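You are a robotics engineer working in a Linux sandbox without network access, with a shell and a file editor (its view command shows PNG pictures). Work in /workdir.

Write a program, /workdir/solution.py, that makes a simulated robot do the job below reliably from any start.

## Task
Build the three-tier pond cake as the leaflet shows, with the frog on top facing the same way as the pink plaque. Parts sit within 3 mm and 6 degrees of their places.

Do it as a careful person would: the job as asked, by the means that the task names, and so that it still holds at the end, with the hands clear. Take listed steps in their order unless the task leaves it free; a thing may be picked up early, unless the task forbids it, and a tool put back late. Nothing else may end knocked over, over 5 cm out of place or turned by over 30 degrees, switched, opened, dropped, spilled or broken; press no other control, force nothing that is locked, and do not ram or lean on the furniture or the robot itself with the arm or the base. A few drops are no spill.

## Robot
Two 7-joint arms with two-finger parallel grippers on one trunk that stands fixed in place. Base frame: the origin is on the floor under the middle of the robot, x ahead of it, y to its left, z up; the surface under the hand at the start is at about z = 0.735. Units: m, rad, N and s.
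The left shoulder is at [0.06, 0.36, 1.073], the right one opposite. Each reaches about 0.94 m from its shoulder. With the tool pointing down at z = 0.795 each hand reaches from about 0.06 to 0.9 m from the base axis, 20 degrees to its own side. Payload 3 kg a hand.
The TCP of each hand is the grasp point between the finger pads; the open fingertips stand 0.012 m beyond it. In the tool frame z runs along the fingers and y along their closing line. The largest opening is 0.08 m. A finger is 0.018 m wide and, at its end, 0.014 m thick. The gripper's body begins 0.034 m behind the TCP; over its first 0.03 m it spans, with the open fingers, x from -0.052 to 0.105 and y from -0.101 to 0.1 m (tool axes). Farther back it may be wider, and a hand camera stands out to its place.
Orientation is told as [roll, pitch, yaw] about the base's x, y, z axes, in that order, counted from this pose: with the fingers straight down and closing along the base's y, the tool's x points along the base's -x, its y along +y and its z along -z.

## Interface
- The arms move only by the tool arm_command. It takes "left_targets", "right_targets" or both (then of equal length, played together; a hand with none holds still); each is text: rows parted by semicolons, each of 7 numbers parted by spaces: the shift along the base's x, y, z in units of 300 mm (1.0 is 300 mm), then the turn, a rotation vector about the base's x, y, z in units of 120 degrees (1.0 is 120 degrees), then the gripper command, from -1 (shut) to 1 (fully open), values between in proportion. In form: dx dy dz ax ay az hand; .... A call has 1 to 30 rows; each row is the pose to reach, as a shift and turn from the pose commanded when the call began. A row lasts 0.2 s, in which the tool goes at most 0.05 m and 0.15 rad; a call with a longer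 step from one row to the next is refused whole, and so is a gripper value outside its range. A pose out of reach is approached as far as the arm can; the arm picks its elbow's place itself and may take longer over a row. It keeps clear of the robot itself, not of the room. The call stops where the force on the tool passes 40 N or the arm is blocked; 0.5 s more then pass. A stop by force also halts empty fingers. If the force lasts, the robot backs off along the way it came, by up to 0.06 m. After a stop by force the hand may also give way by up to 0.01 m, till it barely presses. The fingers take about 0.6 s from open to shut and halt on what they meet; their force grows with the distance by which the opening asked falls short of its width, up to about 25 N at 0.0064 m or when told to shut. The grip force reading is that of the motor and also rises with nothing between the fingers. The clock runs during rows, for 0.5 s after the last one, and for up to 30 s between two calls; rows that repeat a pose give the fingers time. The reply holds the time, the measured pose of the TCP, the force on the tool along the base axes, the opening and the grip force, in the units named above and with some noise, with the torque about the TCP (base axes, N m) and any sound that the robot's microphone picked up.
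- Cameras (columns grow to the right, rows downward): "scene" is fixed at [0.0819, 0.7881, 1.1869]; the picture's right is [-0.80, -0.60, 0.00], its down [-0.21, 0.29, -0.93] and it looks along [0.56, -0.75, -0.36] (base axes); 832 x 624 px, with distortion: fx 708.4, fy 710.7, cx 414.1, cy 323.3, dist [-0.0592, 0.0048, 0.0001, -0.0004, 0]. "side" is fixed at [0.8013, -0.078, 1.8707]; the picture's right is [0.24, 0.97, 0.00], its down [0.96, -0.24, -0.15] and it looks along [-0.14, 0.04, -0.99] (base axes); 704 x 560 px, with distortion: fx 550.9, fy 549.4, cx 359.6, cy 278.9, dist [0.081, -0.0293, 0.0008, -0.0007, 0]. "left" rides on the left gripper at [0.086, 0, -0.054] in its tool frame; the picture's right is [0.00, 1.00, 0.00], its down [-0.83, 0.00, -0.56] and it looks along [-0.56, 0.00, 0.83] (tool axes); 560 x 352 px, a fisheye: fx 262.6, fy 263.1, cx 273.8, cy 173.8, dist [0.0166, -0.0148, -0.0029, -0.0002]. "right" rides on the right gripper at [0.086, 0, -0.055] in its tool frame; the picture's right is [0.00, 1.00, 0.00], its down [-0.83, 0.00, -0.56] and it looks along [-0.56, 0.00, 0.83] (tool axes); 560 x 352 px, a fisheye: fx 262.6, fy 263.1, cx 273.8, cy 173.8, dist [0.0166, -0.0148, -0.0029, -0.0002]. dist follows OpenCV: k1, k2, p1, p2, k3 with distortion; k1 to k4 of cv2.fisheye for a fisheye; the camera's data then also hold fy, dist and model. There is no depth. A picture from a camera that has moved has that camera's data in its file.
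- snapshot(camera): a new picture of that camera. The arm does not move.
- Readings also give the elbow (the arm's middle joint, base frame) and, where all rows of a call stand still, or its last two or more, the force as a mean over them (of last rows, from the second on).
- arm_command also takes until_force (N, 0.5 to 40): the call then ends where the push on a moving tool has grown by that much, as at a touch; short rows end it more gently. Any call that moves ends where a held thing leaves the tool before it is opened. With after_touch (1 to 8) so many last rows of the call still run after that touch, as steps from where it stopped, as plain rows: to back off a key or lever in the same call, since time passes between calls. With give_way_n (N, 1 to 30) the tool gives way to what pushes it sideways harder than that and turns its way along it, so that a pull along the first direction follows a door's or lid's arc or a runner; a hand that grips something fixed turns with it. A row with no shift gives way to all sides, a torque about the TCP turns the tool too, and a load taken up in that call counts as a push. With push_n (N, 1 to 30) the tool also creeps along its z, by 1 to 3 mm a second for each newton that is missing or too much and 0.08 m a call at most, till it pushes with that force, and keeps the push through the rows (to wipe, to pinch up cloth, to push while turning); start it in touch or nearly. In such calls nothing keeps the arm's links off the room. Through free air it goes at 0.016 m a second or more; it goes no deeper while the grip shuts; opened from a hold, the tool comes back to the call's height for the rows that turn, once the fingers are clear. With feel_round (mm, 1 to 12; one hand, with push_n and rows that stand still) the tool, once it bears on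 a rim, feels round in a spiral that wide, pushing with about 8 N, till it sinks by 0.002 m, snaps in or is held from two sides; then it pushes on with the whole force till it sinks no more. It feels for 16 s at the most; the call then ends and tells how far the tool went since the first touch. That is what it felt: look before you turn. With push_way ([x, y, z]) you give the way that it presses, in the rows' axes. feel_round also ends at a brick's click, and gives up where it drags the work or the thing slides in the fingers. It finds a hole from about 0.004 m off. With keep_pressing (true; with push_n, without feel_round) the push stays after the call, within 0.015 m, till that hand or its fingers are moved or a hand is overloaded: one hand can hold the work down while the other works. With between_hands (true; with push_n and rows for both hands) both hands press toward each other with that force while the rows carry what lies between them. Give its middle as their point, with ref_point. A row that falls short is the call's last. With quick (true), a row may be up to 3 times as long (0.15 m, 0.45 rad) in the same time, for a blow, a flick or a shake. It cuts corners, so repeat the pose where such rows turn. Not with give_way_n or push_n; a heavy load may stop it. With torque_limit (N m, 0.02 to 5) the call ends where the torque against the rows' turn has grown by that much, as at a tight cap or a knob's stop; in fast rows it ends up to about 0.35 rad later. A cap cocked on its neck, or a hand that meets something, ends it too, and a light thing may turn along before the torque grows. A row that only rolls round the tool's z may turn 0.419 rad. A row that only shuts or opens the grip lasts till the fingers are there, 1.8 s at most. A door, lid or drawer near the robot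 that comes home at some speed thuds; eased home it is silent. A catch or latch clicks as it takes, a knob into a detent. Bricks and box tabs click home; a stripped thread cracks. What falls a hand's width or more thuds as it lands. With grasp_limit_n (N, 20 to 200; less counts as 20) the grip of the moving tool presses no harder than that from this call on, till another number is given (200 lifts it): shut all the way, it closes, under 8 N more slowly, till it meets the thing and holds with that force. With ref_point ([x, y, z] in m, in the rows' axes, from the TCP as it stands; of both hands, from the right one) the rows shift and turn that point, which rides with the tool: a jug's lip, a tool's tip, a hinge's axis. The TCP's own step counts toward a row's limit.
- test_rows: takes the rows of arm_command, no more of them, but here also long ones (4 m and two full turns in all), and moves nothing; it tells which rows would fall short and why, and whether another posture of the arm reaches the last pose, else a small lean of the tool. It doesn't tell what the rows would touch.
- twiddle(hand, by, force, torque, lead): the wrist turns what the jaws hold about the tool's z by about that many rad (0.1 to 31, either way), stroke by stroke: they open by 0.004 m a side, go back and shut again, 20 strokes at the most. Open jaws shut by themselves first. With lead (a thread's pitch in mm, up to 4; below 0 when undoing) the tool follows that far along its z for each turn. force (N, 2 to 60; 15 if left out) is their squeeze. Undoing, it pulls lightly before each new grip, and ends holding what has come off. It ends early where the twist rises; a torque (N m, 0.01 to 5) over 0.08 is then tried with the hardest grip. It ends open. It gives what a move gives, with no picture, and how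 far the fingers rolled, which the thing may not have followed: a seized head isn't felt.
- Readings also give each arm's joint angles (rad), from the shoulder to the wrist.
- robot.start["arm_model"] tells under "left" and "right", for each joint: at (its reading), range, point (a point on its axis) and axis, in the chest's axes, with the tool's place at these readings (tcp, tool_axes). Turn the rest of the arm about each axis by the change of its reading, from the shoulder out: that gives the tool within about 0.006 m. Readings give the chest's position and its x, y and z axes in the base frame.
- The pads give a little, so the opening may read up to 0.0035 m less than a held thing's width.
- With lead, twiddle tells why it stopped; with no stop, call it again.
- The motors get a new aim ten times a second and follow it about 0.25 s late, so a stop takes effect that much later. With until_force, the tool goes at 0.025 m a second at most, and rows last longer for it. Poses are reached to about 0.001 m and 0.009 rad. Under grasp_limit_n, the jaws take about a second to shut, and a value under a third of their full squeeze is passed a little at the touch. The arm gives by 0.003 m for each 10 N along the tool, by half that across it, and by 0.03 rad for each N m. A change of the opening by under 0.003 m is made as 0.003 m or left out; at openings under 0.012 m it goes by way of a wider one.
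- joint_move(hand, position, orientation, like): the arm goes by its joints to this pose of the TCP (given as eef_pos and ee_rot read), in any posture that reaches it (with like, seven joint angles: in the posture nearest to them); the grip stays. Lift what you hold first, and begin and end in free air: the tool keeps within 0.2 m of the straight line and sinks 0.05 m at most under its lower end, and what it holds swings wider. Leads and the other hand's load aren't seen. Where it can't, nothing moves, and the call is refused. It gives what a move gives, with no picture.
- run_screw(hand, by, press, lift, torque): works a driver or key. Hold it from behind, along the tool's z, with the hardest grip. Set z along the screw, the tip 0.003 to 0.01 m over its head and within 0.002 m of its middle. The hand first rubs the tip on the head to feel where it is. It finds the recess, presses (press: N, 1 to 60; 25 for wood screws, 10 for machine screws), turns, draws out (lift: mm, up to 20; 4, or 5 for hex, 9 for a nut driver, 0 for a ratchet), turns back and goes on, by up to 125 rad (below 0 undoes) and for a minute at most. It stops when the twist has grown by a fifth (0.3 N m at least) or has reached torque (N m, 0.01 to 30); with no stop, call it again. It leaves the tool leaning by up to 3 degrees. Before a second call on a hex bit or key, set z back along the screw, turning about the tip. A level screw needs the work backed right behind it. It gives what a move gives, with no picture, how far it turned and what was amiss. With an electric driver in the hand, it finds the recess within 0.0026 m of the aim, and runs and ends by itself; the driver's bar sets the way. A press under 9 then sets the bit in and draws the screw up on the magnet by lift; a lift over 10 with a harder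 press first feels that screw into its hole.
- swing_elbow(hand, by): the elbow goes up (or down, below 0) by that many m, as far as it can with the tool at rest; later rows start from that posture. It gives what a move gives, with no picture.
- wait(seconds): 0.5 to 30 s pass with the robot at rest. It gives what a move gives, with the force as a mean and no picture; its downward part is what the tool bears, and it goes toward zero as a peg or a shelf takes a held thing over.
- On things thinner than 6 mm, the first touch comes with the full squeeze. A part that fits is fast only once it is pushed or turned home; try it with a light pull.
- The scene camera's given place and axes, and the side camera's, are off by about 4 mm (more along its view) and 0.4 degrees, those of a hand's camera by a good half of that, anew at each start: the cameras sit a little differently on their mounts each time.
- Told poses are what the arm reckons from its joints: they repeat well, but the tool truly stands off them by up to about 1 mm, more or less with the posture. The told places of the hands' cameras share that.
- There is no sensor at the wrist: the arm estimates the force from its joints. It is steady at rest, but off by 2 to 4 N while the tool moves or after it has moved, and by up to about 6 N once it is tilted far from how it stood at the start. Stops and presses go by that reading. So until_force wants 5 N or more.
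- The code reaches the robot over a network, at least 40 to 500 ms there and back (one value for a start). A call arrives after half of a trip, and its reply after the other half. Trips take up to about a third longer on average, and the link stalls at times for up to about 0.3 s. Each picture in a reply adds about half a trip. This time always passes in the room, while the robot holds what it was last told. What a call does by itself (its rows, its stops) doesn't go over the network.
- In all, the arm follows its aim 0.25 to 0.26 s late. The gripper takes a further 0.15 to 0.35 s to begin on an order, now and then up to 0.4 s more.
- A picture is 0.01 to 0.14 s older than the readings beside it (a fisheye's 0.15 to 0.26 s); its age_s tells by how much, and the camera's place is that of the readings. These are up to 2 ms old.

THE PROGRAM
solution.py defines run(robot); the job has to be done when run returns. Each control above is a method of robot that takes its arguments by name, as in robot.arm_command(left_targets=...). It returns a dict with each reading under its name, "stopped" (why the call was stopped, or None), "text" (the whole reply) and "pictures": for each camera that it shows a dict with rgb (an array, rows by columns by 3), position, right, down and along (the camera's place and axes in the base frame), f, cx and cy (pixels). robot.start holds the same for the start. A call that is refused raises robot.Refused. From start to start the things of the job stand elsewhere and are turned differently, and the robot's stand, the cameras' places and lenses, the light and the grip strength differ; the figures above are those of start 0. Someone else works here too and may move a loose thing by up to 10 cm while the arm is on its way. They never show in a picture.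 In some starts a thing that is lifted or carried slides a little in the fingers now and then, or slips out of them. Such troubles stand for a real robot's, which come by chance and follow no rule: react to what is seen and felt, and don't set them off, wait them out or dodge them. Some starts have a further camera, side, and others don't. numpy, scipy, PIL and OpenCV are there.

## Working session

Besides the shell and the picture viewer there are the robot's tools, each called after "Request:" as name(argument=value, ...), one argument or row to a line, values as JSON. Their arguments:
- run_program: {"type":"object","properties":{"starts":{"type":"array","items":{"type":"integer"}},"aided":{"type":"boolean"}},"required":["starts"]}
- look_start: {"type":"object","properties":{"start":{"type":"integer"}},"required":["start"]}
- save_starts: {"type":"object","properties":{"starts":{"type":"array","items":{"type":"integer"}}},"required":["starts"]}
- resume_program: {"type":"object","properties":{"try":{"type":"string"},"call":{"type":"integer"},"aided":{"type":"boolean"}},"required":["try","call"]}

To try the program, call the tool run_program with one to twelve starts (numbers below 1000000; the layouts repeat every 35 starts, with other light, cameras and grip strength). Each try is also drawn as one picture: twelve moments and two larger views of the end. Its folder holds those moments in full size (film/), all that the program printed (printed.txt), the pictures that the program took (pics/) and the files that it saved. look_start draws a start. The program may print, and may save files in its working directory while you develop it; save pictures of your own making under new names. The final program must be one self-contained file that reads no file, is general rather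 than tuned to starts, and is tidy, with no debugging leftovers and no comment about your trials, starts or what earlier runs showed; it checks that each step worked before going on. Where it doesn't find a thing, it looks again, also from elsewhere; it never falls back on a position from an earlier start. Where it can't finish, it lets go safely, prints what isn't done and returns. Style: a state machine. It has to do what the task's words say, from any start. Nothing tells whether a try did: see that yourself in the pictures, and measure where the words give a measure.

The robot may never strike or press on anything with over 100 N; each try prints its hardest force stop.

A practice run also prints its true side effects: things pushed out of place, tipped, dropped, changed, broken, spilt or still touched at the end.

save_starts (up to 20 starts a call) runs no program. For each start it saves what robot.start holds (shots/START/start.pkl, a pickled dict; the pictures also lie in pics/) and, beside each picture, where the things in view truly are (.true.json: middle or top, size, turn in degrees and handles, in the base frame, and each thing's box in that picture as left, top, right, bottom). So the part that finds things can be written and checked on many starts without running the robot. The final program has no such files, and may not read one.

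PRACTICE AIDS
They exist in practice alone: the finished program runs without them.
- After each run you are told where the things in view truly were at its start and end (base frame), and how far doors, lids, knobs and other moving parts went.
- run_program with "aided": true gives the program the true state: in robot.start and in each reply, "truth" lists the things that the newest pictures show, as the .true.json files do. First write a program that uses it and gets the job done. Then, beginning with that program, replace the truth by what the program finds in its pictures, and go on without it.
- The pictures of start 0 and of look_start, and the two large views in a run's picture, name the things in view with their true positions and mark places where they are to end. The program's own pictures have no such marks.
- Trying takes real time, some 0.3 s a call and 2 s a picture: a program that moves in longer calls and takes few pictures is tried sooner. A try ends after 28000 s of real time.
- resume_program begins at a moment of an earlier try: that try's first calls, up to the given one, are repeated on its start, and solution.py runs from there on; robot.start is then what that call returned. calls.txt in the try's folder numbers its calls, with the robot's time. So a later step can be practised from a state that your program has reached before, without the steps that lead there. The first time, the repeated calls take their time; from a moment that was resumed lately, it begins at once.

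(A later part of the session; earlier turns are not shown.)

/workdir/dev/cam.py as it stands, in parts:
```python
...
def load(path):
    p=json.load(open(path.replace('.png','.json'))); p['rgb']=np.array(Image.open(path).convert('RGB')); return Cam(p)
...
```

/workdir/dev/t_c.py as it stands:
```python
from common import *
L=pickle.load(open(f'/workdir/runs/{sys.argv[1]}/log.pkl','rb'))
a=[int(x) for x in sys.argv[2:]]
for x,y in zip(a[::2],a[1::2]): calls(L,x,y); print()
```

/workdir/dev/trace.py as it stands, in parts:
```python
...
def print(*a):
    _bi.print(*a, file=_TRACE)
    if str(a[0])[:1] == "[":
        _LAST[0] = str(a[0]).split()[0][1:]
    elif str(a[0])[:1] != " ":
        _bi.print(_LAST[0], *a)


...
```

Request:
run_program(
  starts=[2,5,7,12,15,26,27,33],
)

```text
start 2: the program ran to its end; ended at 906 s after 540 calls; force stops 0; side effects: none; picture: runs/017_start2/film.png
truly, at the start (base frame, m): large show cake middle [0.569, 0.025, 0.771], turned -87.0 degrees; cake pillar middle [0.521, 0.382, 0.765], turned 123.0 degrees; cake pillar middle [0.69, 0.277, 0.765], turned -103.0 degrees; cake pillar middle [0.407, 0.308, 0.765], turned -160.0 degrees; cake pillar middle [0.4, 0.242, 0.765], turned -100.0 degrees; middle cake tier middle [0.57, 0.251, 0.787], turned 94.0 degrees; small cake tier middle [0.761, 0.207, 0.76], turned 25.0 degrees; lily pad middle [0.408, 0.398, 0.742], turned 122.0 degrees; sugar frog middle [0.431, -0.348, 0.754], turned 123.0 degrees; white sugar lily middle [0.459, -0.463, 0.753], turned -31.0 degrees; pink sugar lily middle [0.413, -0.287, 0.755], turned 177.0 degrees; yellow sugar lily middle [0.432, -0.166, 0.755], turned 160.0 degrees; white sugar lily middle [0.732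, -0.342, 0.753], turned 166.0 degrees; yellow sugar lily middle [0.747, 0.1, 0.755], turned -88.0 degrees; white sugar lily middle [0.476, -0.216, 0.753], turned 26.0 degrees; pink sugar lily middle [0.397, -0.229, 0.755], turned 57.0 degrees
truly, at the end (base frame, m): large show cake middle [0.569, 0.025, 0.771], turned -87.0 degrees; cake pillar middle [0.54, -0.007, 0.821], turned 81.0 degrees; cake pillar middle [0.537, 0.054, 0.821], turned -130.0 degrees; cake pillar middle [0.601, -0.004, 0.821], turned 173.0 degrees; cake pillar middle [0.598, 0.057, 0.821], turned -127.0 degrees; middle cake tier middle [0.569, 0.025, 0.894], turned 93.0 degrees; small cake tier middle [0.568, 0.025, 0.957], turned -3.0 degrees; lily pad middle [0.568, 0.025, 0.975], turned 81.0 degrees; sugar frog middle [0.568, 0.025, 0.99], turned -86.0 degrees; white sugar lily middle [0.567, 0.068, 0.9], turned -1.0 degrees; pink sugar lily middle [0.579, 0.114, 0.811], turned -45.0 degrees; yellow sugar lily middle [0.508, 0.091, 0.811], turned -135.0 degrees; white sugar lily middle [0.571, -0.018, 0.9], turned -105.0 degrees; yellow sugar lily middle [0.515, -0.046, 0.811], turned -60.0 degrees; white sugar lily middle [0.612, 0.027, 0.9], turned 15.0 degrees; pink sugar lily middle [0.48, 0.021, 0.811], turned 61.0 degrees
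538 The pond cake is built.
538 calls 541 wall 1427 in calls 1284

start 5: the program ran to its end; ended at 767 s after 515 calls; force stops 0; side effects: none; picture: runs/017_start5/film.png
truly, at the start (base frame, m): large show cake middle [0.58, -0.077, 0.771], turned -90.0 degrees; cake pillar middle [0.403, 0.227, 0.765], turned -119.0 degrees; cake pillar middle [0.55, 0.212, 0.745], turned -75.0 degrees; cake pillar middle [0.391, 0.045, 0.765], turned -112.0 degrees; cake pillar middle [0.562, 0.151, 0.765], turned 100.0 degrees; middle cake tier middle [0.815, 0.129, 0.787], turned 0.0 degrees; small cake tier middle [0.691, 0.166, 0.76], turned -49.0 degrees; lily pad middle [0.42, 0.304, 0.742], turned 51.0 degrees; sugar frog middle [0.388, -0.147, 0.754], turned 154.0 degrees; white sugar lily middle [0.6, -0.545, 0.753], turned -145.0 degrees; pink sugar lily middle [0.398, -0.339, 0.755], turned -132.0 degrees; yellow sugar lily middle [0.423, -0.505, 0.755], turned 14.0 degrees; white sugar lily middle [0.391, -0.257, 0.753], turned 20.0 degrees; yellow sugar lily middle [0.464, -0.283, 0.755], turned 168.0 degrees; white sugar lily middle [0.497, -0.236, 0.753], turned 29.0 degrees; pink sugar lily middle [0.484, -0.422, 0.755], turned -105.0 degrees
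truly, at the end (base frame, m): large show cake middle [0.58, -0.077, 0.771], turned -90.0 degrees; cake pillar middle [0.55, -0.107, 0.821], turned -164.0 degrees; cake pillar middle [0.611, -0.047, 0.821], turned 153.0 degrees; cake pillar middle [0.55, -0.046, 0.821], turned -111.0 degrees; cake pillar middle [0.611, -0.108, 0.821], turned 70.0 degrees; middle cake tier middle [0.581, -0.077, 0.894], turned 0.0 degrees; small cake tier middle [0.581, -0.077, 0.957], turned -80.0 degrees; lily pad middle [0.58, -0.076, 0.975], turned 21.0 degrees; sugar frog middle [0.58, -0.076, 0.99], turned -91.0 degrees; white sugar lily middle [0.582, -0.034, 0.9], turned -107.0 degrees; pink sugar lily middle [0.596, -0.165, 0.811], turned 133.0 degrees; yellow sugar lily middle [0.523, -0.008, 0.811], turned 177.0 degrees; white sugar lily middle [0.625, -0.077, 0.9], turned 12.0 degrees; yellow sugar lily middle [0.523, -0.145, 0.811], turned -167.0 degrees; white sugar lily middle [0.581, -0.12, 0.9], turned 72.0 degrees; pink sugar lily middle [0.492, -0.077, 0.811], turned -79.0 degrees
513 The pond cake is built.
513 calls 516 wall 1301 in calls 1162

start 7: the program crashed; ended at 1118 s after 811 calls; force stops 0; side effects: pond middle on the floor; picture: runs/017_start7/film.png
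truly, at the start (base frame, m): large show cake middle [0.733, -0.091, 0.771], turned -89.0 degrees; cake pillar middle [0.66, 0.374, 0.765], turned -162.0 degrees; cake pillar middle [0.681, 0.124, 0.765], turned -164.0 degrees; cake pillar middle [0.549, 0.097, 0.765], turned 157.0 degrees; cake pillar middle [0.945, 0.319, 0.765], turned -65.0 degrees; middle cake tier middle [0.917, 0.161, 0.787], turned 157.0 degrees; small cake tier middle [0.809, 0.335, 0.76], turned 121.0 degrees; lily pad middle [0.551, 0.184, 0.742], turned -165.0 degrees; sugar frog middle [0.54, -0.26, 0.754], turned 40.0 degrees; white sugar lily middle [0.563, -0.157, 0.753], turned -82.0 degrees; pink sugar lily middle [0.625, -0.342, 0.755], turned 154.0 degrees; yellow sugar lily middle [0.795, -0.504, 0.755], turned -26.0 degrees; white sugar lily middle [0.606, -0.268, 0.753], turned 179.0 degrees; yellow sugar lily middle [0.568, -0.507, 0.755], turned 108.0 degrees; white sugar lily middle [0.577, -0.452, 0.753], turned 77.0 degrees; pink sugar lily middle [0.735, -0.553, 0.755], turned 108.0 degrees
truly, at the end (base frame, m): large show cake middle [0.733, -0.091, 0.771], turned -89.0 degrees; cake pillar middle [0.703, -0.122, 0.821], turned 64.0 degrees; cake pillar middle [0.702, -0.061, 0.821], turned 168.0 degrees; cake pillar middle [0.764, -0.121, 0.821], turned 158.0 degrees; cake pillar middle [0.763, -0.06, 0.821], turned -153.0 degrees; middle cake tier middle [0.232, 0.587, 0.043], turned 89.0 degrees; small cake tier middle [0.809, 0.335, 0.76], turned 121.0 degrees; lily pad middle [0.55, 0.189, 0.742], turned -164.0 degrees; sugar frog middle [0.54, -0.26, 0.754], turned 40.0 degrees; white sugar lily middle [0.563, -0.157, 0.753], turned -82.0 degrees; pink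 sugar lily middle [0.75, -0.179, 0.811], turned 58.0 degrees; yellow sugar lily middle [0.675, -0.025, 0.811], turned -47.0 degrees; white sugar lily middle [0.606, -0.268, 0.753], turned 179.0 degrees; yellow sugar lily middle [0.677, -0.16, 0.811], turned 104.0 degrees; white sugar lily middle [0.577, -0.452, 0.753], turned 77.0 degrees; pink sugar lily middle [0.747, -0.003, 0.811], turned 147.0 degrees
360 Setback: the left arm did not get there: it fell short
428 Setback: the middle tier does not go into its seat
483 Setback: the middle tier does not go into its seat
494 The middle tier is not where it should be.
811 calls 812 wall 1698 in calls 1514
Traceback (most recent call last):
  File "solution.py", line 2120, in run
    _run(rec)
    ~~~~^^^^^
  File "solution.py", line 1968, in run
    Job(robot).run()
    ~~~~~~~~~~~~~~^^
  File "solution.py", line 1608, in run
    state = state()
  File "solution.py", line 2004, in state
    return inner(self)
  File "solution.py", line 1762, in plan
    self.move = planner.rescue() or planner.next_move(seats) if self.plans < MOST_PLANS else None
                                    ~~~~~~~~~~~~~~~~~^^^^^^^
  File "solution.py", line 1549, in next_move
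    moves = self._shared_out(parts, seats)
  File "solution.py", line 1522, in _shared_out
    return [options[row][seats[column]] for row, column in zip(*linear_sum_assignment(costs)) if costs[row][column] < 100]
                                                                ~~~~~~~~~~~~~~~~~~~~~^^^^^^^
ValueError: expected a matrix (2-D array), got a 1 array

start 12: the program ran to its end; ended at 858 s after 547 calls; force stops 0; side effects: none; picture: runs/017_start12/film.png
truly, at the start (base frame, m): large show cake middle [0.585, -0.03, 0.771], turned -90.0 degrees; cake pillar middle [0.743, 0.197, 0.765], turned -9.0 degrees; cake pillar middle [0.408, 0.176, 0.765], turned -128.0 degrees; cake pillar middle [0.427, 0.106, 0.765], turned -149.0 degrees; cake pillar middle [0.762, 0.05, 0.765], turned 148.0 degrees; middle cake tier middle [0.593, 0.233, 0.787], turned -2.0 degrees; small cake tier middle [0.839, 0.185, 0.76], turned 140.0 degrees; lily pad middle [0.637, 0.383, 0.742], turned 8.0 degrees; sugar frog middle [0.419, -0.166, 0.754], turned -5.0 degrees; white sugar lily middle [0.419, -0.082, 0.753], turned 178.0 degrees; pink sugar lily middle [0.448, -0.421, 0.755], turned 133.0 degrees; yellow sugar lily middle [0.413, -0.244, 0.755], turned -101.0 degrees; white sugar lily middle [0.647, -0.516, 0.753], turned 157.0 degrees; yellow sugar lily middle [0.416, -0.491, 0.755], turned -63.0 degrees; white sugar lily middle [0.413, -0.039, 0.753], turned -70.0 degrees; pink sugar lily middle [0.585, -0.347, 0.761], turned -90.0 degrees
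truly, at the end (base frame, m): large show cake middle [0.585, -0.03, 0.771], turned -90.0 degrees; cake pillar middle [0.554, -0.06, 0.821], turned -40.0 degrees; cake pillar middle [0.615, -0.06, 0.821], turned -158.0 degrees; cake pillar middle [0.555, 0.0, 0.821], turned -164.0 degrees; cake pillar middle [0.616, 0.0, 0.821], turned 132.0 degrees; middle cake tier middle [0.585, -0.03, 0.894], turned 0.0 degrees; small cake tier middle [0.585, -0.031, 0.957], turned 110.0 degrees; lily pad middle [0.585, -0.031, 0.975], turned -64.0 degrees; sugar frog middle [0.585, -0.031, 0.99], turned -91.0 degrees; white sugar lily middle [0.628, -0.03, 0.9], turned 148.0 degrees; pink sugar lily middle [0.601, 0.058, 0.811], turned -123.0 degrees; yellow sugar lily middle [0.528, 0.038, 0.811], turned -18.0 degrees; white sugar lily middle [0.585, 0.013, 0.9], turned 177.0 degrees; yellow sugar lily middle [0.528, -0.098, 0.811], turned 87.0 degrees; white sugar lily middle [0.542, -0.03, 0.9], turned -123.0 degrees; pink sugar lily middle [0.496, -0.03, 0.811], turned -78.0 degrees
486 Setback: the left arm did not get there: stopped (left hand): the held thing left the tool; the commanded pose is now the measured one
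488 The lily pad is not where it should be.
546 The pond cake is built.
546 calls 548 wall 1358 in calls 1210

start 15: the program ran to its end; ended at 850 s after 554 calls; force stops 0; side effects: none; picture: runs/017_start15/film.png
truly, at the start (base frame, m): large show cake middle [0.628, -0.04, 0.771], turned -87.0 degrees; cake pillar middle [0.647, 0.131, 0.765], turned -2.0 degrees; cake pillar middle [0.471, 0.289, 0.765], turned 39.0 degrees; cake pillar middle [0.812, 0.393, 0.765], turned -130.0 degrees; cake pillar middle [0.439, 0.068, 0.765], turned 71.0 degrees; middle cake tier middle [0.702, 0.241, 0.787], turned -98.0 degrees; small cake tier middle [0.875, 0.059, 0.76], turned 128.0 degrees; lily pad middle [0.646, 0.384, 0.742], turned -68.0 degrees; sugar frog middle [0.421, -0.015, 0.754], turned -11.0 degrees; white sugar lily middle [0.462, -0.166, 0.753], turned 10.0 degrees; pink sugar lily middle [0.685, -0.488, 0.755], turned 136.0 degrees; yellow sugar lily middle [0.448, -0.34, 0.755], turned -26.0 degrees; white sugar lily middle [0.507, -0.349, 0.753], turned -161.0 degrees; yellow sugar lily middle [0.518, -0.226, 0.749], turned -95.0 degrees; white sugar lily middle [0.484, -0.409, 0.753], turned 138.0 degrees; pink sugar lily middle [0.768, -0.206, 0.755], turned 176.0 degrees
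truly, at the end (base frame, m): large show cake middle [0.628, -0.04, 0.771], turned -87.0 degrees; cake pillar middle [0.657, -0.009, 0.821], turned -54.0 degrees; cake pillar middle [0.599, -0.073, 0.821], turned 13.0 degrees; cake pillar middle [0.596, -0.012, 0.821], turned 127.0 degrees; cake pillar middle [0.66, -0.07, 0.821], turned 35.0 degrees; middle cake tier middle [0.628, -0.041, 0.894], turned -87.0 degrees; small cake tier middle [0.628, -0.041, 0.957], turned -4.0 degrees; lily pad middle [0.627, -0.041, 0.975], turned -169.0 degrees; sugar frog middle [0.627, -0.042, 0.99], turned -87.0 degrees; white sugar lily middle [0.625, 0.001, 0.9], turned 59.0 degrees; pink sugar lily middle [0.647, -0.127, 0.811], turned 0.0 degrees; yellow sugar lily middle [0.568, 0.025, 0.811], turned -44.0 degrees; white sugar lily middle [0.67, -0.039, 0.9], turned -153.0 degrees; yellow sugar lily middle [0.575, -0.111, 0.811], turned 130.0 degrees; white sugar lily middle [0.585, -0.044, 0.9], turned -48.0 degrees; pink sugar lily middle [0.539, -0.045, 0.811], turned -159.0 degrees
553 The pond cake is built.
553 calls 555 wall 1463 in calls 1288

start 26: the program crashed; ended at 1257 s after 899 calls; force stops 0; side effects: none; picture: runs/017_start26/film.png
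truly, at the start (base frame, m): large show cake middle [0.735, 0.02, 0.771], turned -90.0 degrees; cake pillar middle [0.562, 0.157, 0.765], turned 48.0 degrees; cake pillar middle [0.72, 0.224, 0.765], turned -144.0 degrees; cake pillar middle [0.664, 0.283, 0.765], turned 58.0 degrees; cake pillar middle [0.653, 0.449, 0.745], turned 169.0 degrees; middle cake tier middle [0.895, 0.277, 0.787], turned -26.0 degrees; small cake tier middle [0.812, 0.415, 0.76], turned 3.0 degrees; lily pad middle [0.539, 0.368, 0.742], turned -4.0 degrees; sugar frog middle [0.531, -0.178, 0.754], turned -54.0 degrees; white sugar lily middle [0.566, 0.058, 0.753], turned 21.0 degrees; pink sugar lily middle [0.576, -0.253, 0.755], turned 58.0 degrees; yellow sugar lily middle [0.591, -0.322, 0.755], turned -141.0 degrees; white sugar lily middle [0.545, -0.006, 0.753], turned -74.0 degrees; yellow sugar lily middle [0.78, -0.427, 0.755], turned -120.0 degrees; white sugar lily middle [0.664, -0.466, 0.753], turned 7.0 degrees; pink sugar lily middle [0.85, -0.322, 0.755], turned -82.0 degrees
truly, at the end (base frame, m): large show cake middle [0.774, 0.046, 0.771], turned -91.0 degrees; cake pillar middle [0.805, 0.076, 0.821], turned -117.0 degrees; cake pillar middle [0.743, 0.016, 0.821], turned -174.0 degrees; cake pillar middle [0.744, 0.077, 0.821], turned 102.0 degrees; cake pillar middle [0.804, 0.015, 0.837], turned -162.0 degrees; middle cake tier middle [0.895, 0.277, 0.787], turned -26.0 degrees; small cake tier middle [0.812, 0.415, 0.76], turned 3.0 degrees; lily pad middle [0.539, 0.368, 0.742], turned -4.0 degrees; sugar frog middle [0.531, -0.178, 0.754], turned -54.0 degrees; white sugar lily middle [0.566, 0.058, 0.753], turned 21.0 degrees; pink sugar lily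 middle [0.576, -0.253, 0.755], turned 58.0 degrees; yellow sugar lily middle [0.591, -0.322, 0.755], turned -141.0 degrees; white sugar lily middle [0.545, -0.006, 0.753], turned -74.0 degrees; yellow sugar lily middle [0.78, -0.427, 0.755], turned -120.0 degrees; white sugar lily middle [0.664, -0.466, 0.753], turned 7.0 degrees; pink sugar lily middle [0.85, -0.322, 0.755], turned -82.0 degrees
113 Setback: the large cake is not where it should be
124 Setback: the large cake is not where it should be
150 Setback: the large cake is not where it should be
161 Setback: the large cake is not where it should be
192 The pillar is not where it should be.
217 Setback: the pillar is not between the fingers
322 Setback: the pillar does not go into its seat
386 Setback: the pillar does not go into its seat
441 Setback: the pillar does not go into its seat
454 The pillar is not where it should be.
483 Setback: the pillar does not sit right
585 Setback: the bulrush is not between the fingers
612 Setback: the bulrush is held so that the hand would hit the cake
630 The bulrush is not where it should be.
899 calls 900 wall 1931 in calls 1724
Traceback (most recent call last):
  File "solution.py", line 2120, in run
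    _run(rec)
    ~~~~^^^^^
  File "solution.py", line 1968, in run
    Job(robot).run()
    ~~~~~~~~~~~~~~^^
  File "solution.py", line 1608, in run
    state = state()
  File "solution.py", line 2004, in state
    return inner(self)
  File "solution.py", line 1762, in plan
    self.move = planner.rescue() or planner.next_move(seats) if self.plans < MOST_PLANS else None
                                    ~~~~~~~~~~~~~~~~~^^^^^^^
  File "solution.py", line 1549, in next_move
    moves = self._shared_out(parts, seats)
  File "solution.py", line 1522, in _shared_out
    return [options[row][seats[column]] for row, column in zip(*linear_sum_assignment(costs)) if costs[row][column] < 100]
                                                                ~~~~~~~~~~~~~~~~~~~~~^^^^^^^
ValueError: expected a matrix (2-D array), got a 1 array

start 27: the program ran to its end; ended at 1047 s after 590 calls; force stops 0; side effects: none; picture: runs/017_start27/film.png
truly, at the start (base frame, m): large show cake middle [0.671, -0.079, 0.771], turned -89.0 degrees; cake pillar middle [0.528, 0.11, 0.745], turned -62.0 degrees; cake pillar middle [0.835, 0.245, 0.765], turned 138.0 degrees; cake pillar middle [0.781, 0.259, 0.765], turned 89.0 degrees; cake pillar middle [0.514, 0.243, 0.765], turned 107.0 degrees; middle cake tier middle [0.765, 0.147, 0.787], turned -89.0 degrees; small cake tier middle [0.64, 0.367, 0.76], turned -143.0 degrees; lily pad middle [0.667, 0.27, 0.742], turned 163.0 degrees; sugar frog middle [0.494, -0.152, 0.754], turned -80.0 degrees; white sugar lily middle [0.507, -0.052, 0.753], turned -133.0 degrees; pink sugar lily middle [0.718, -0.557, 0.755], turned -80.0 degrees; yellow sugar lily middle [0.533, -0.559, 0.755], turned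 118.0 degrees; white sugar lily middle [0.527, -0.429, 0.753], turned -174.0 degrees; yellow sugar lily middle [0.562, -0.349, 0.755], turned -58.0 degrees; white sugar lily middle [0.549, -0.252, 0.753], turned -21.0 degrees; pink sugar lily middle [0.684, -0.557, 0.755], turned -106.0 degrees
truly, at the end (base frame, m): large show cake middle [0.671, -0.079, 0.771], turned -89.0 degrees; cake pillar middle [0.701, -0.048, 0.821], turned -78.0 degrees; cake pillar middle [0.702, -0.109, 0.821], turned 81.0 degrees; cake pillar middle [0.641, -0.11, 0.821], turned 30.0 degrees; cake pillar middle [0.641, -0.049, 0.821], turned 92.0 degrees; middle cake tier middle [0.672, -0.079, 0.894], turned -89.0 degrees; small cake tier middle [0.672, -0.079, 0.957], turned -7.0 degrees; lily pad middle [0.672, -0.08, 0.975], turned 44.0 degrees; sugar frog middle [0.672, -0.08, 0.99], turned -87.0 degrees; white sugar lily middle [0.629, -0.08, 0.9], turned -137.0 degrees; pink sugar lily middle [0.685, 0.01, 0.811], turned -2.0 degrees; yellow sugar lily middle [0.613, -0.011, 0.811], turned 178.0 degrees; white sugar lily middle [0.672, -0.036, 0.9], turned -92.0 degrees; yellow sugar lily middle [0.615, -0.147, 0.811], turned -17.0 degrees; white sugar lily middle [0.715, -0.079, 0.9], turned -32.0 degrees; pink sugar lily middle [0.582, -0.08, 0.811], turned -47.0 degrees
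589 The pond cake is built.
589 calls 591 wall 1557 in calls 1413

start 33: the program ran to its end; ended at 1322 s after 699 calls; force stops 0; side effects: none; picture: runs/017_start33/film.png
truly, at the start (base frame, m): large show cake middle [0.685, 0.02, 0.771], turned -90.0 degrees; cake pillar middle [0.636, 0.355, 0.745], turned -71.0 degrees; cake pillar middle [0.93, 0.206, 0.765], turned 152.0 degrees; cake pillar middle [0.925, 0.374, 0.765], turned -36.0 degrees; cake pillar middle [0.673, 0.197, 0.765], turned -68.0 degrees; middle cake tier middle [0.755, 0.302, 0.787], turned -87.0 degrees; small cake tier middle [0.639, 0.456, 0.76], turned 127.0 degrees; lily pad middle [0.873, 0.126, 0.742], turned -77.0 degrees; sugar frog middle [0.529, -0.359, 0.754], turned 171.0 degrees; white sugar lily middle [0.805, -0.188, 0.753], turned 156.0 degrees; pink sugar lily middle [0.803, -0.447, 0.755], turned -53.0 degrees; yellow sugar lily middle [0.521, -0.248, 0.755], turned 178.0 degrees; white sugar lily middle [0.666, -0.474, 0.753], turned -172.0 degrees; yellow sugar lily middle [0.489, -0.062, 0.755], turned -68.0 degrees; white sugar lily middle [0.743, -0.417, 0.753], turned 10.0 degrees; pink sugar lily middle [0.809, -0.309, 0.755], turned 8.0 degrees
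truly, at the end (base frame, m): large show cake middle [0.685, 0.02, 0.771], turned -90.0 degrees; cake pillar middle [0.716, 0.05, 0.821], turned -127.0 degrees; cake pillar middle [0.716, -0.01, 0.821], turned 47.0 degrees; cake pillar middle [0.655, 0.051, 0.821], turned 174.0 degrees; cake pillar middle [0.655, -0.011, 0.821], turned -99.0 degrees; middle cake tier middle [0.685, 0.02, 0.894], turned -90.0 degrees; small cake tier middle [0.685, 0.02, 0.957], turned 22.0 degrees; lily pad middle [0.685, 0.02, 0.975], turned 46.0 degrees; sugar frog middle [0.685, 0.02, 0.99], turned -90.0 degrees; white sugar lily middle [0.686, 0.064, 0.9], turned -123.0 degrees; pink sugar lily middle [0.701, -0.068, 0.811], turned 132.0 degrees; yellow sugar lily middle [0.628, -0.049, 0.811], turned -152.0 degrees; white sugar lily middle [0.685, -0.022, 0.9], turned 27.0 degrees; yellow sugar lily middle [0.628, 0.088, 0.811], turned -77.0 degrees; white sugar lily middle [0.642, 0.02, 0.9], turned 116.0 degrees; pink sugar lily middle [0.596, 0.02, 0.811], turned 28.0 degrees
127 Setback: the large cake is not where it should be
138 Setback: the large cake is not where it should be
174 Setback: the large cake is not where it should be
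185 Setback: the large cake is not where it should be
697 The pond cake is built.
697 calls 700 wall 1929 in calls 1755
```

```bash
cd /workdir && cat /tmp/plan_rest.txt | cut -c1-250; cat > dev/tr.sh <<'E'
#!/bin/bash
# usage: tr.sh run first last  -> the trace between these calls
awk -v a=$2 -v b=$3 '/^\[/{n=substr($1,2)+0} n>=a&&n<=b' /workdir/runs/$1/trace.txt | sed 's/\.0\b//g; s/, / /g; s/ cpu[0-9]*//; s/^ *//; s/ax \[0 0 1\] //; s/ lean 0 spin -\?0//' | cut -c1-${W:-150}
E
chmod +x dev/tr.sh; dev/tr.sh 017_start7 345 392
```

```text
11 0 21 moves 28s (routes 3) pink lily ax0 r t-0/-0 c0.9 TABLE; pink lily ax0 l t22/-68 c1.4; white lily ax0 r t-24/66 c1.8
17 0 21 moves 22s (routes 2) white lily ax0 r t-44/-44 c4.0 TABLE; white lily ax0 r t22/-68 c1.7; small tier ax1 l t-50/-50 c4.5
18 0 22 moves 40s (routes 3) pillar ax0 l t-24/-24 c2.3 TABLE; pillar ax0 l t-24/66 c1.6; pink lily ax0 r t-0/-0 c1.1 TABLE; pink lily ax0 r t-36/54 c1.2; NOROUTE white lily
19 0 20 moves 35s (routes 3) 
20 0 21 moves 31s (routes 3) pink lily ax0 r t-0/-0 c1.6 TABLE; pink lily ax0 l t-36/54 c1.8
21 0 21 moves 50s (routes 5) white lily ax0 r t-0/-0 c1.1 TABLE; white lily ax0 r t-36/54 c1.3
23 0 21 moves 54s (routes 4) white lily ax0 r t-44/-44 c2.6 TABLE; white lily ax0 r t-24/66 c0.9
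24 0 14 moves 81s (routes 3) pink lily ax0 r t-44/-44 c3.3 TABLE; pink lily ax0 r t-44/-44 c4.9 TABLE; pink lily ax0 r t-44/-44 c4.9 TABLE; NOPLAN step 4 [(array([ 124., -483.]), 0, array([ 0.5, -0.9]))][array([88.,  0.])]
25 0 22 moves 36s (routes 3) pink lily ax0 r t-0/-0 c0.9 TABLE; pink lily ax0 l t-24/66 c1.4; white lily ax0 l t-24/-24 c3.0 TABLE; white lily ax0 l t-24/66 c1.0
28 0 21 moves 34s (routes 3) white lily ax0 r t-0/-0 c2.0 TABLE; white lily ax0 r t-36/54 c1.2; via23
31 0 20 moves 22s (routes 3) 
32 0 21 moves 26s (routes 3) pink lily ax0 r t-44/-44 c3.8 TABLE; pink lily ax0 l t-24/66 c1.0
34 0 21 moves 32s (routes 3) pink lily ax0 r t-24/-24 c5.0 TABLE; pink lily ax0 l t-24/66 c1.5; yellow lily ax1 r t-44/-44 c3.3
22 0 16 moves 53s (routes 2) NOPLAN step 6 [(array([  41., -135.]), 0, array([-0.7,  0.7]))][array([42.,  0.])]
[350 t522] insert 
left 0.9 pecks 0
[352 t527] release 
[354 t530] verify 
refit large cake True d [0 -0.2 0] foot [0 -0.2 0] q 0.69 shown 0.41
confirm pink lily q 0.57 shown 0.99 d [-1.6 0.2 -0] foot [-1.6 0.2 -0] lean 0 spin -1
[355 t530] plan 
[355 t530] approach middle tier left cost 2.3 [917.2 161.6 735] yaw -21 tilt 29/29 -> [0 0]
confirm middle tier q 0.67 shown 0.85 d [-0.3 -0.7 -0] foot [-0.3 -0.7 -0] lean 0 spin -2
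identify middle tier at [917 162 840] from 111 v360 q 0.00 
[360 t536] grasp 
confirm middle tier q 0.44 shown 0.90 d [2.2 -1.2 -0] foot [2.2 -1.2 -0] lean 0 spin -36
opening 34
Setback: the left arm did not get there: it fell short
[366 t544] recover 
[368 t547] relocate 
refit large cake True d [1 -0.7 0] foot [1 -0.7 0] q 0.96 shown 0.40
[371 t551] survey 
[371 t551] plan 
[371 t551] approach middle tier left cost 2.8 [919.1 159.7 735] yaw -58 tilt 42/42 -> [0 0]
confirm middle tier q 0.45 shown 0.78 d [-1.8 1.2 0] foot [-1.8 1.2 0] lean 0 spin 38
identify middle tier at [919 160 840] from 107 v374 q 0.00 
[374 t557] plan 
[374 t557] approach middle tier left cost 2.4 [917.4 160.9 735] yaw -20 tilt 29/29 -> [0 0]
confirm middle tier q 0.55 shown 0.85 d [-0.9 0.3 -0] foot [-0.9 0.3 -0]
identify middle tier at [917 161 840] from 111 v378 q 0.00 
[378 t563] grasp 
confirm middle tier q 0.44 shown 0.95 d [2.5 -1.2 -0] foot [2.5 -1.2 -0] lean 0 spin 2
opening 21.8
[384 t571] carry 
[387 t576] align 
find_in_hand q 0.49 shown 0.85 d [-0.4 -0.3 -0.1] foot [-0.5 0.6 -0.1] lean 0.8 spin 2
refit large cake True d [0 0 0] foot [0 0 0] q 0.98 shown 0.04
find_in_hand q 0.51 shown 0.85 d [0 -0 -0.1] foot [0.2 0.3 -0.1] lean 0.3 spin 0
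refit large cake True d [0 0 0] foot [0 0 0] q 0.94 shown 0.06
[391 t579] insert 
left 15.2 pecks 1
```

```bash
cd /workdir && export OPENBLAS_NUM_THREADS=1; python dev/t_c.py 017_start7 360 368 | cut -c1-170;  python dev/t_c.py 017_start7 384 402 | cut -c1-170; dev/tr.sh 017_start7 392 500 | grep -v "^refit\|^\[.*insert" | tr '\n' '|' | cut -c1-2200; cat dev/t_s.py
```

```text
360 snap left ('approach', 'middle tier')
361 arm_c grasp l 2 {} t537.8 [917.2 160.7 860.2] [-0.004 -0.508 -0.136] F [ 1.1 -2.4 -1.1] o34.0 
362 arm_c grasp l 10 {'until_force': 9} t540.4 [916.8 160.3 815.3] [-0.004 -0.508 -0.136] F [ 2.2 -1.   2. ] o34.0 
363 arm_c grasp l 2 {} t541.4 [916.8 160.4 815.2] [-0.004 -0.508 -0.136] F [ 2.1 -0.9  1.7] o34.0 
364 snap left ('grasp', 'middle tier')
365 arm_c grasp l 7 {} t543.4 [916.7 160.6 815. ] [ 0.005 -0.503 -0.656] F [-0.6 -1.7  1.7] o34.0 
366 arm_c grasp l 2 {} t544.2 [916.8 160.1 816.2] [ 0.002 -0.508 -0.679] F [ 0.  -1.9 -0.5] o34.0 
367 wait recover r 1 {} t545.3 [ 400.1 -359.5 1120.1] [ 0.002  0.    -0.002] F [ 1.8 -0.5 -2.4] o38.9 

384 arm_c grasp l 3 {} t571.0 [918.9 159.9 815.3] [-0.002 -0.506 -0.056] F [-0.7 -2.4  1.2] o21.8 
385 arm_c carry l 6 {} t572.9 [ 918.7  160.  1005.5] [-0.003 -0.507 -0.054] F [-0.6 -2.3 -3.2] o21.8 
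386 joint carry l 1 {} t575.4 [ 733.9  -91.8 1005.4] [-0.004 -0.505 -1.286] F [ 1.7 -1.1 -2.4] o21.8 
387 arm_c carry l 3 {} t576.5 [733.6 -92.1 959.5] [-0.003 -0.505 -1.285] F [ 3.  -2.2 -1.4] o21.8 
388 snap left ('align', 'middle tier')
389 arm_c align l 2 {} t578.0 [734.4 -91.5 956.6] [-0.004 -0.523 -1.316] F [ 1.5 -0.3  0.4] o21.8 
390 arm_c align l 3 {} t579.2 [733.6 -90.9 935.8] [-0.005 -0.523 -1.316] F [ 2.4 -0.6 -1.8] o21.8 
391 snap left ('align', 'middle tier')
392 arm_c insert l 2 {} t580.5 [733.6 -91.3 935.3] [-0.004 -0.523 -1.316] F [ 1.4  0.5 -1.2] o21.8 
393 arm_c insert l 8 {'until_force': 6} t582.1 [734.3 -91.5 932.8] [-0.003 -0.522 -1.316] F [ 0.6 -3.2  0. ] o21.8 stopped in row 5 (left hand): the force on the tool cha
394 arm_c insert l 2 {} t583.1 [734.  -91.6 937.2] [-0.005 -0.524 -1.316] F [ 0.2 -2.2 -0.7] o21.8 
395 snap left ('align', 'middle tier')
396 arm_c insert l 2 {} t584.5 [734.4 -91.6 934.4] [-0.005 -0.523 -1.325] F [-0.4 -0.2 -0.6] o21.8 
397 arm_c insert l 8 {'until_force': 6} t586.0 [734.3 -91.2 932.5] [-0.002 -0.524 -1.327] F [ 0.3 -0.7  1.5] o21.8 stopped in row 5 (left hand): the force on the tool cha
398 arm_c insert l 2 {} t587.0 [734.3 -91.2 936.9] [-0.006 -0.523 -1.325] F [ 1.5 -2.3  0.4] o21.8 
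399 arm_c insert l 2 {} t588.0 [734.8 -93.6 935. ] [-0.006 -0.523 -1.325] F [-0.2 -0.4  0.1] o21.8 
400 arm_c insert l 8 {'until_force': 6} t589.8 [735.  -93.4 932.5] [-0.002 -0.524 -1.326] F [ 1.1 -1.9  0.6] o21.8 stopped in row 6 (left hand): the force on the tool cha
401 arm_c insert l 2 {} t590.8 [735.2 -93.4 936.9] [-0.005 -0.524 -1.325] F [ 1.  -1.4 -1.6] o21.8 

[394 t583] align |find_in_hand q 0.48 shown 0.85 d [-0 0 -0] foot [-0 0.2 -0] lean 0.2 spin 0|left 14.9 pecks 2|left 14.9 pecks 3|left 14.9 pecks 4|left 14.7 pecks 5|left 14.6 pecks 6|left 15.4 pecks 7|[413 t606] align |find_in_hand q 0.47 shown 0.85 d [-0.1 -0 -0] foot [-0.5 1.1 -0] lean 0.9 spin -0|find_in_hand q 0.48 shown 0.85 d [0.2 0.1 -0] foot [0.2 0.2 -0]|left 15.4 pecks 8|left 15.2 pecks 9|left 14.9 pecks 10|left 14.5 pecks 11|left 14.5 pecks 12|Setback: the middle tier does not go into its seat|[431 t625] recover |[433 t627] relocate |[436 t630] replan |[436 t630] carry |[437 t631] align |find_in_hand q 0.45 shown 0.85 d [-0.1 0 0] foot [-0.3 0.8 0] lean 0.6 spin -0|find_in_hand q 0.45 shown 0.85 d [-0 -0 -0] foot [-0.1 0.2 -0] lean 0.2 spin -0|left 15.2 pecks 1|[446 t640] align |find_in_hand q 0.45 shown 0.85 d [-0 0.1 -0] foot [-0.1 0.3 0] lean 0.2 spin 0|find_in_hand q 0.42 shown 0.85 d [0.2 0.1 0] foot [0.1 0.3 0] lean 0.2 spin 0|left 15.8 pecks 2|left 15.1 pecks 3|left 14.8 pecks 4|left 14.4 pecks 5|left 14.5 pecks 6|left 14.7 pecks 7|[468 t665] align |find_in_hand q 0.47 shown 0.86 d [-0.3 0.2 0] foot [-0.6 1.1 0] lean 0.8 spin -0|find_in_hand q 0.46 shown 0.85 d [-0.1 0 0] foot [0.1 0.2 0] lean 0.2 spin -0|left 15.2 pecks 8|left 15.1 pecks 9|left 14.4 pecks 10|left 14.6 pecks 11|left 14.6 pecks 12|Setback: the middle tier does not go into its seat|[486 t684] recover |[488 t687] relocate |[491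 t690] replan |[491 t690] put_down |[492 t696] release |[494 t699] plan |[494 t699] approach middle tier right cost 0.4 [673.4 -31.6 735] ax [0 -0 1] yaw -45 tilt -0/-0 -> [0 0]|confirm middle tier q 0.16 shown 0.58 d [2.3 -6.8 0] foot [2.3 -6.8 0] lean 0 spin -15|identify middle tier at [673 -32 840] from 140 v498 q 0.00 |The middle tier is not where it should be.|[498 t707] survey |identify middle tier at [525 -43 735] from 334 v501 q 0.03 [559.2 -20.6 735] yaw -35|identify middle tier at [1001 -71 735] from 279 v504 q 0.00 |identify middle tier at [1037 -71 735] from 307 v504 q 0.00 |identify middle tier at [661 109 735] from 374 v501 q 0.11 [637.5 78.3 735] yaw 13|identify middle tier at [549 109 735] from 227 v507 q 0.04 [568.3 132.8 735] yaw 23|identif
from common import *
V,L=run_views(sys.argv[1])
if len(sys.argv)==2:
    print(' '.join(f"{c}:{v.tag[0][:3]}{'' if not v.tag[1] else '-'+v.tag[1][0]+v.tag[1].split()[-1][0]}" for c,v in V.items())); sys.exit()
ims=[]
half=int(os.environ.get('H',50)); sc=int(os.environ.get('S',4))
for a in sys.argv[2:]:
    v=V[int(a)]; p=v.part
    items=[(p.kind.shape,p.pose)]
    if v.tag[0] in('align','verify'): items+=[(t.kind.shape,t.pose,(0,0,255)) for t in v.things if t is not p and gap(t.middle,p.middle)<0.12]
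    ims.append(draw(v,items,p.middle,half,sc,text=f'{a} {v.tag}'))
sheet(ims,'tmp.png',int(os.environ.get('C',3)))
```

```bash
cd /workdir && export OPENBLAS_NUM_THREADS=1; H=150 S=1 C=3 python dev/t_s.py 017_start7 360 378 382 388 391 395 2>&1 | tail -3; python - <<'E'
import pickle
L=pickle.load(open('/workdir/runs/017_start7/log.pkl','rb'))
print([i for i,l in enumerate(L) if l[0]=='snapshot' and 350<i<500])
E
```

```text
[355, 360, 364, 371, 374, 378, 382, 388, 391, 395, 414, 416, 436, 439, 443, 447, 450, 469, 471, 491, 498]
```

View /workdir/pics/tmp.png

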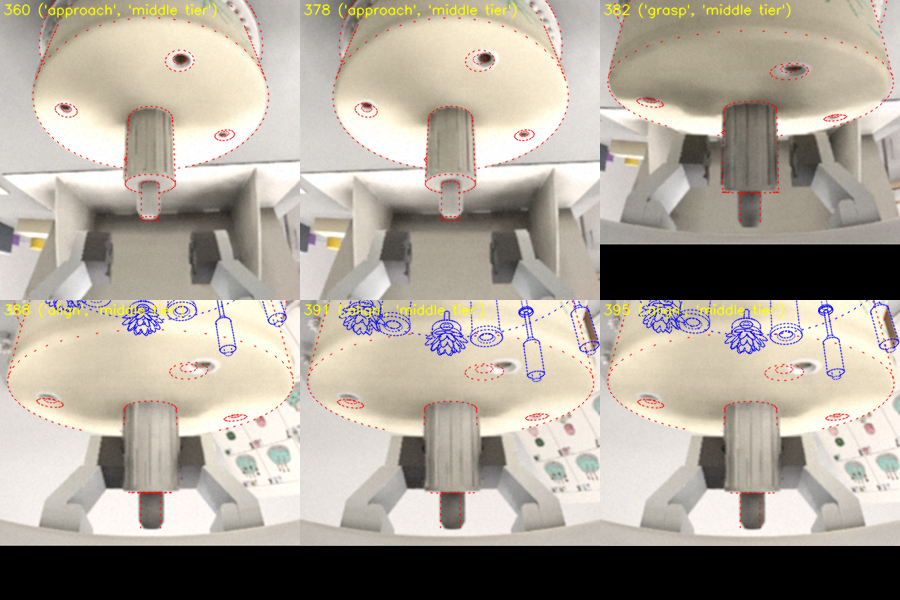

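```bash
cd /workdir && for s in 2 5 7 12 15 26 27 33; do awk '/approach/{k=$5" "$6} /left .* pecks/{p=$4; l=$2} /\] release/{if(p>0||l>1.5)printf "%s:%s(%s) ", k, p, l; p=0;l=0}' runs/017_start$s/trace.txt; echo "<- $s"; done; dev/tr.sh 017_start33 115 150 | tr '\n' '|' | cut -c1-1500; echo; dev/tr.sh 017_start26 100 126 | tr '\n' '|' | cut -c1-1400
```

```text
small tier:3(1.4) <- 2
pink lily:1(-1.2) <- 5
pillar left:3(-0.3) yellow lily:1(-0.2) middle tier:12(14.6) <- 7
pillar left:1(-0.2) pink lily:1(-0.1) <- 12
pink lily:1(-1.3) small tier:7(0.0) <- 15
pillar right:12(22.1) <- 26
pillar left:3(-0.3) pillar left:0(5.6) pink lily:0(2.3) pink lily:7(-0.3) <- 27
pillar left:3(-0.2) pillar left:2(1.6) yellow lily:3(-0.2) yellow lily:3(-0.2) <- 33
[115 t244] release |[117 t248] plan |[117 t248] approach pillar left cost 1.4 [467.4 255.9 745] ax [0.87 -0.5 0] yaw -34 tilt -24/66 -> [30 -30]|confirm pillar q 0.83 shown 1.00 d [3.3 -0.9 -0] foot [3.1 -1.3 0] lean 0.7 spin -2|identify pillar at [501 237 735] from 153 v120 q 0.75 [470.5 254.6 745] ax [0.87 -0.49 -0] yaw -120|[120 t253] grasp |confirm pillar q 0.61 shown 1.00 d [0.1 0.1 -0] foot [0.2 0.2 -0] lean 0.3 spin 0|opening 18.8|[124 t261] carry |[127 t269] align |find_in_hand q 0.80 shown 0.77 d [0 0 -0] foot [-0.3 0.3 -0] lean 0.7 spin 0|refit large cake True d [0.3 -0 0] foot [0.3 -0 0] q 0.40 shown 0.61|find_in_hand q 0.53 shown 0.52 d [0.1 0.1 -0.1] foot [-0.3 0.6 -0.1] lean 0.9 spin -0|refit large cake False d [0 0 0] foot [0 0 0] q 0.14 shown 0.24|Setback: the large cake is not where it should be|[131 t272] recover |[133 t276] relocate |refit large cake True d [-0.9 0.1 0] foot [-0.9 0.1 0] q 0.92 shown 0.99|[136 t283] replan |[136 t283] carry |[138 t290] align |find_in_hand q 0.82 shown 0.76 d [0.9 -2 0.4] foot [1.8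 -4 0.5] lean 3.2 spin -1|refit large cake True d [0.7 -0.3 0] foot [0.7 -0.3 0] lean 0 spin 1 q 0.47 shown 0.63|find_in_hand q 0.66 shown 0.71 d [0.1 0.1 -0] foot [0 0.1 -0] lean 0.1 spin 0|refit large cake False d [0 0 0] foot [0 0 0] q 0.17 shown 0.31|Setback: the large cake is not where it should be|[142 t294] recover |[144 t298] relocate |refit large cake True d [-0.9 0.3 0] foot [-0.9 0.3 0] q 0.91 shown 0.98|[147 t304] replan |[147 t304] put

[101 t178] plan |[101 t178] approach pillar left cost 2.2 [583.7 -58 745] ax [-0.5 -0.87 0] yaw -104 tilt -24/66 -> [30 -30]|confirm pillar q 0.85 shown 1.00 d [-1.2 0.1 -0] foot [-1.2 0.1 -0]|identify pillar at [564 -91 735] from 150 v104 q 0.79 [582.5 -58 745] ax [-0.5 -0.87 -0] yaw 150|[104 t181] grasp |confirm pillar q 0.77 shown 1.00 d [0.1 -0.1 -0] foot [0.2 -0.2 -0] lean 0.2 spin -1|opening 18.8|[109 t188] carry |[113 t196] align |find_in_hand q 0.80 shown 0.77 d [0 0 -0.1] foot [-0 0.6 -0.1] lean 0.8 spin -0|refit large cake False d [0 0 0] foot [0 0 0] q 0.05 shown 0.59|Setback: the large cake is not where it should be|[114 t196] recover |[116 t199] relocate |refit large cake False d [0 0 0] foot [0 0 0] q 0.02 shown 0.90|refit large cake False d [0 0 0] foot [0 0 0] q 0.02 shown 0.91|refit large cake True d [-0.3 -0.2 0] foot [-0.3 -0.2 0] q 0.87 shown 0.95|refit large cake True d [0 -0.1 0] foot [0 -0.1 0] q 0.80 shown 0.99|find_cake_again True [773.5 45.8 735] yaw 179|[122 t207] replan |[122 t207] carry |[124 t215] align |find_in_hand q 0.89 shown 0.76 d [0 -0 -0.1] foot [-0.1 0.2 -0.1] lean 0.4 spin 0|refit large cake True d [0.2 -0.2 0] foot [0.2 -0.2 0] q 0.66 shown 0.59|find_in_hand q 0.48 shown 0.55 d [0.1 0.1 -0.1] foot [0.1 0.4 -0.1] lean 0.5 spin -0|refit large cake True d [-1.9 3.3 0] foot [-1.9 3.3 0] q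 0.20 shown 0.27|find_in_hand q 0.63 shown 0.50 d [0 -
```

```bash
cd /workdir && export OPENBLAS_NUM_THREADS=1; dev/tr.sh 017_start26 160 330 | grep -v "^refit\|^\[.*\(insert\|plan\|recover\|relocate\|carry\|align\)\|^left\|find_in" | tr '\n' '|' | cut -c1-2600; python dev/t_s.py 017_start26 | tr ' ' '\n' | awk -F: '$1>160&&$1<300' | tr '\n' ' '
```

```text
Setback: the large cake is not where it should be|[170 t282] put_down |[171 t292] release |[173 t295] approach pillar left cost 5.2 [773.9 169.9 745] ax [-0 -1 0] yaw -90 tilt -24/66 -> [-30 -30]|[176 t300] grasp |opening 18.7|[190 t320] release |[192 t323] verify |confirm pillar q -0.12 shown 0.84 d [1.1 5.8 0] foot [1.1 5.8 0]|confirm pillar q 0.14 shown 1.00 d [0.8 -2.3 -0] foot [0.8 -2.3 -0]|The pillar is not where it should be.|[196 t329] survey |identify pillar at [757 97 806] from 248 v199 q 0.65 [740.6 106.6 816] ax [0.86 -0.51 -0] yaw 60|identify pillar at [774 87 806] from 242 v199 q 0.65 [740.6 106.6 816] ax [0.86 -0.51 -0] yaw 60|[199 t332] approach pillar left cost 3.1 [740.6 106.6 816] ax [0.86 -0.51 -0] yaw 60 tilt -12/-12 -> None|confirm pillar q 0.92 shown 1.00 d [0.2 -0.5 -0] foot [0.3 -0.3 -0] lean 0.2 spin -2|identify pillar at [774 87 806] from 146 v202 q 0.84 [740.8 106.1 816] ax [0.86 -0.52 0] yaw -121|[202 t340] grasp |confirm pillar q 0.97 shown 1.00 d [0.9 0.8 -0] foot [0.8 0.6 -0] lean 0.3 spin 2|opening 18.7|[208 t351] put_down |[209 t353] release |[211 t356] approach pillar left cost 2.7 [532.9 211.9 745] ax [0.5 0.87 0] yaw 63 tilt -24/66 -> [30 -30]|confirm pillar q 0.13 shown 1.00 d [-7.8 -2 -0] foot [-7.9 -1.9 -0] lean 0.1 spin -0|identify pillar at [552 245 735] from 150 v214 q 0.73 [552.7 204.3 745] ax [-0.01 1 -0] yaw 0|[214 t363] approach pillar left cost 0.6 [552.7 204.3 745] ax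 [-0.01 1 -0] yaw 0 tilt -0/-0 -> None|confirm pillar q 0.79 shown 1.00 d [0.5 -0.4 -0] foot [0.4 -0.4 -0] lean 0.1 spin 0|identify pillar at [552 243 735] from 147 v217 q 0.72 [552.9 203.8 745] ax [-0.01 1 -0] yaw 0|[217 t371] grasp |confirm pillar q 0.10 shown 0.81 d [0.2 1 -0] foot [-1.2 1 0] lean 2.1 spin 4|opening 31.7|Setback: the pillar is not between the fingers|[224 t381] survey |[224 t381] approach pillar left cost 1.7 [553.1 203.9 745] ax [-0.01 1 -0] yaw 0 tilt -12/-12 -> None|confirm pillar q 0.69 shown 1.00 d [-0.2 0.3 0] foot [-0.4 0.3 0] lean 0.4 spin 1|identify pillar at [553 242 735] from 146 v228 q 0.64 [552.7 204.2 745] ax [-0 1 -0] yaw 0|[228 t393] grasp |confirm pillar q 0.65 shown 1.00 d [-0.1 -0.3 -0] foot [0.3 -0.3 0] lean 0.7 spin -6|opening 18.4|[236 t407] put_down |[237 t409] release |[239 t412] approach pillar left cost 2 [548.1 -104.2 745] ax [0.97 0.26 0] yaw 9 tilt -24/66 -> [30 -30]|confirm pillar q 0.29 shown 1.00 d [3.6 -2.4 -0] foot [3.5 -1.8 0] lean 1 spin 0|identify pillar at [585 -94 735] from 150 v242 q 0.79 [550.4 -95.7 745] ax [1 0.02 -0] yaw -89|[242 t416] approach pillar left cost 0.4 [564.4 158.9 73
162:ali-pp 165:ali-pp 170:rel-pp 176:app-pp 179:gra-pp 185:ali-pp 188:ali-pp 193:ver-pp 196:ver-pp 199:sur-pp 202:app-pp 204:gra-pp 214:app-pp 217:app-pp 219:gra-pp 224:rel-pp 228:app-pp 232:gra-pp 242:app-pp 246:app-pp 249:gra-pp 254:ali-pp 257:ali-pp 262:ver-pp 267:app-pp 270:gra-pp 277:ali-pp 281:ali-pp 285:ali-pp 288:ali-pp 
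```

```bash
cd /workdir && export OPENBLAS_NUM_THREADS=1; dev/tr.sh 017_start26 179 193 | tr '\n' '|'; echo; dev/tr.sh 017_start26 267 290 | tr '\n' '|'; grep "identify pillar" runs/017_start26/trace.txt | head -8 | cut -c20-140;  H=100 S=1 C=4 python dev/t_s.py 017_start26 185 188 193 219 267 270 277 281 2>&1 | tail -3
```

```text
[180 t305] carry |[184 t313] align |find_in_hand q 0.47 shown 1.00 d [5.5 -4.7 -1.7] foot [9.7 -8.3 -1.3] lean 8.2 spin 3|refit large cake True d [-0 0.3 0] foot [-0 0.3 0] q 0.75 shown 0.62|find_in_hand q 0.36 shown 1.00 d [-0.1 -0.2 0.3] foot [-0 -0.4 0.3] lean 0.3 spin -0|refit large cake True d [0.4 0.1 0] foot [0.4 0.1 0] q 0.75 shown 0.68|[188 t316] insert |left -1.1 pecks 0|[190 t320] release |[192 t323] verify |refit large cake True d [0.2 -0.4 0] foot [0.2 -0.4 0] q 0.69 shown 0.63|confirm pillar q -0.12 shown 0.84 d [1.1 5.8 0] foot [1.1 5.8 0]|refit large cake True d [-0.3 -0 0] foot [-0.3 -0 0] q 1.36 shown 0.84|confirm pillar q 0.14 shown 1.00 d [0.8 -2.3 -0] foot [0.8 -2.3 -0]|The pillar is not where it should be.|
[267 t460] grasp |confirm pillar q 0.55 shown 1.00 d [1.4 0.1 -0] foot [1.4 0.2 -0] lean 0.1 spin -1|opening 18.8|[271 t466] carry |[275 t475] align |find_in_hand q 1.47 shown 0.64 d [2 3.5 -1.3] foot [4.8 8.7 -0.8] lean 8.8 spin -0|refit large cake True d [-0.2 1.2 0] foot [-0.2 1.2 0] q 1.24 shown 0.49|find_in_hand q 1.48 shown 0.64 d [0 -0 0.1] foot [0 0 0.1]|refit large cake True d [0 -0.2 0] foot [0 -0.2 0] q 1.45 shown 0.55|[281 t480] insert |left 21.8 pecks 1|[284 t483] align |find_in_hand q 1.47 shown 0.64 d [0 -0 0] foot [0 -0 0]|refit large cake True d [0.1 -0.2 0] foot [0.1 -0.2 0] q 1.45 shown 0.55|find_in_hand q 1.47 shown 0.64 d [-0 -0 0] foot [-0 -0 0]|refit large cake True d [-0.2 -0 0] foot [-0.2 -0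 0] q 1.40 shown 0.54|[288 t486] insert |left 21.5 pecks 2| at [713.0, -451.0, 735.0] from 289 v32 q 0.17 [660.5, -475.3, 745.0] ax [0.97, 0.26, -0.0] yaw 105
 at [545.0, -11.0, 735.0] from 310 v41 q 0.08 [546.0, -12.7, 796.0] ax [0.0, 0.0, -1.0] yaw -180
 at [565.0, 57.0, 735.0] from 286 v41 q 0.15 [566.3, 60.1, 735.0] ax [0.0, 0.0, 1.0] yaw 0
 at [665.0, -455.0, 735.0] from 304 v32 q 0.32 [665.9, -464.7, 735.0] ax [0.0, 0.0, 1.0] yaw 0
 at [666.0, -465.0, 735.0] from 309 v32 q 0.32 [665.9, -464.7, 735.0] ax [0.0, 0.0, 1.0] yaw 0
 at [666.0, -465.0, 735.0] from 158 v71 q 0.16 [664.4, -465.7, 735.0] ax [0.0, 0.0, 1.0] yaw -0
 at [645.0, 429.0, 735.0] from 313 v51 q 0.30 [627.7, 415.6, 735.0] ax [0.0, 0.0, 1.0] yaw -0
 at [628.0, 416.0, 735.0] from 305 v51 q 0.30 [627.7, 415.7, 735.0] ax [0.0, 0.0, 1.0] yaw -0
```

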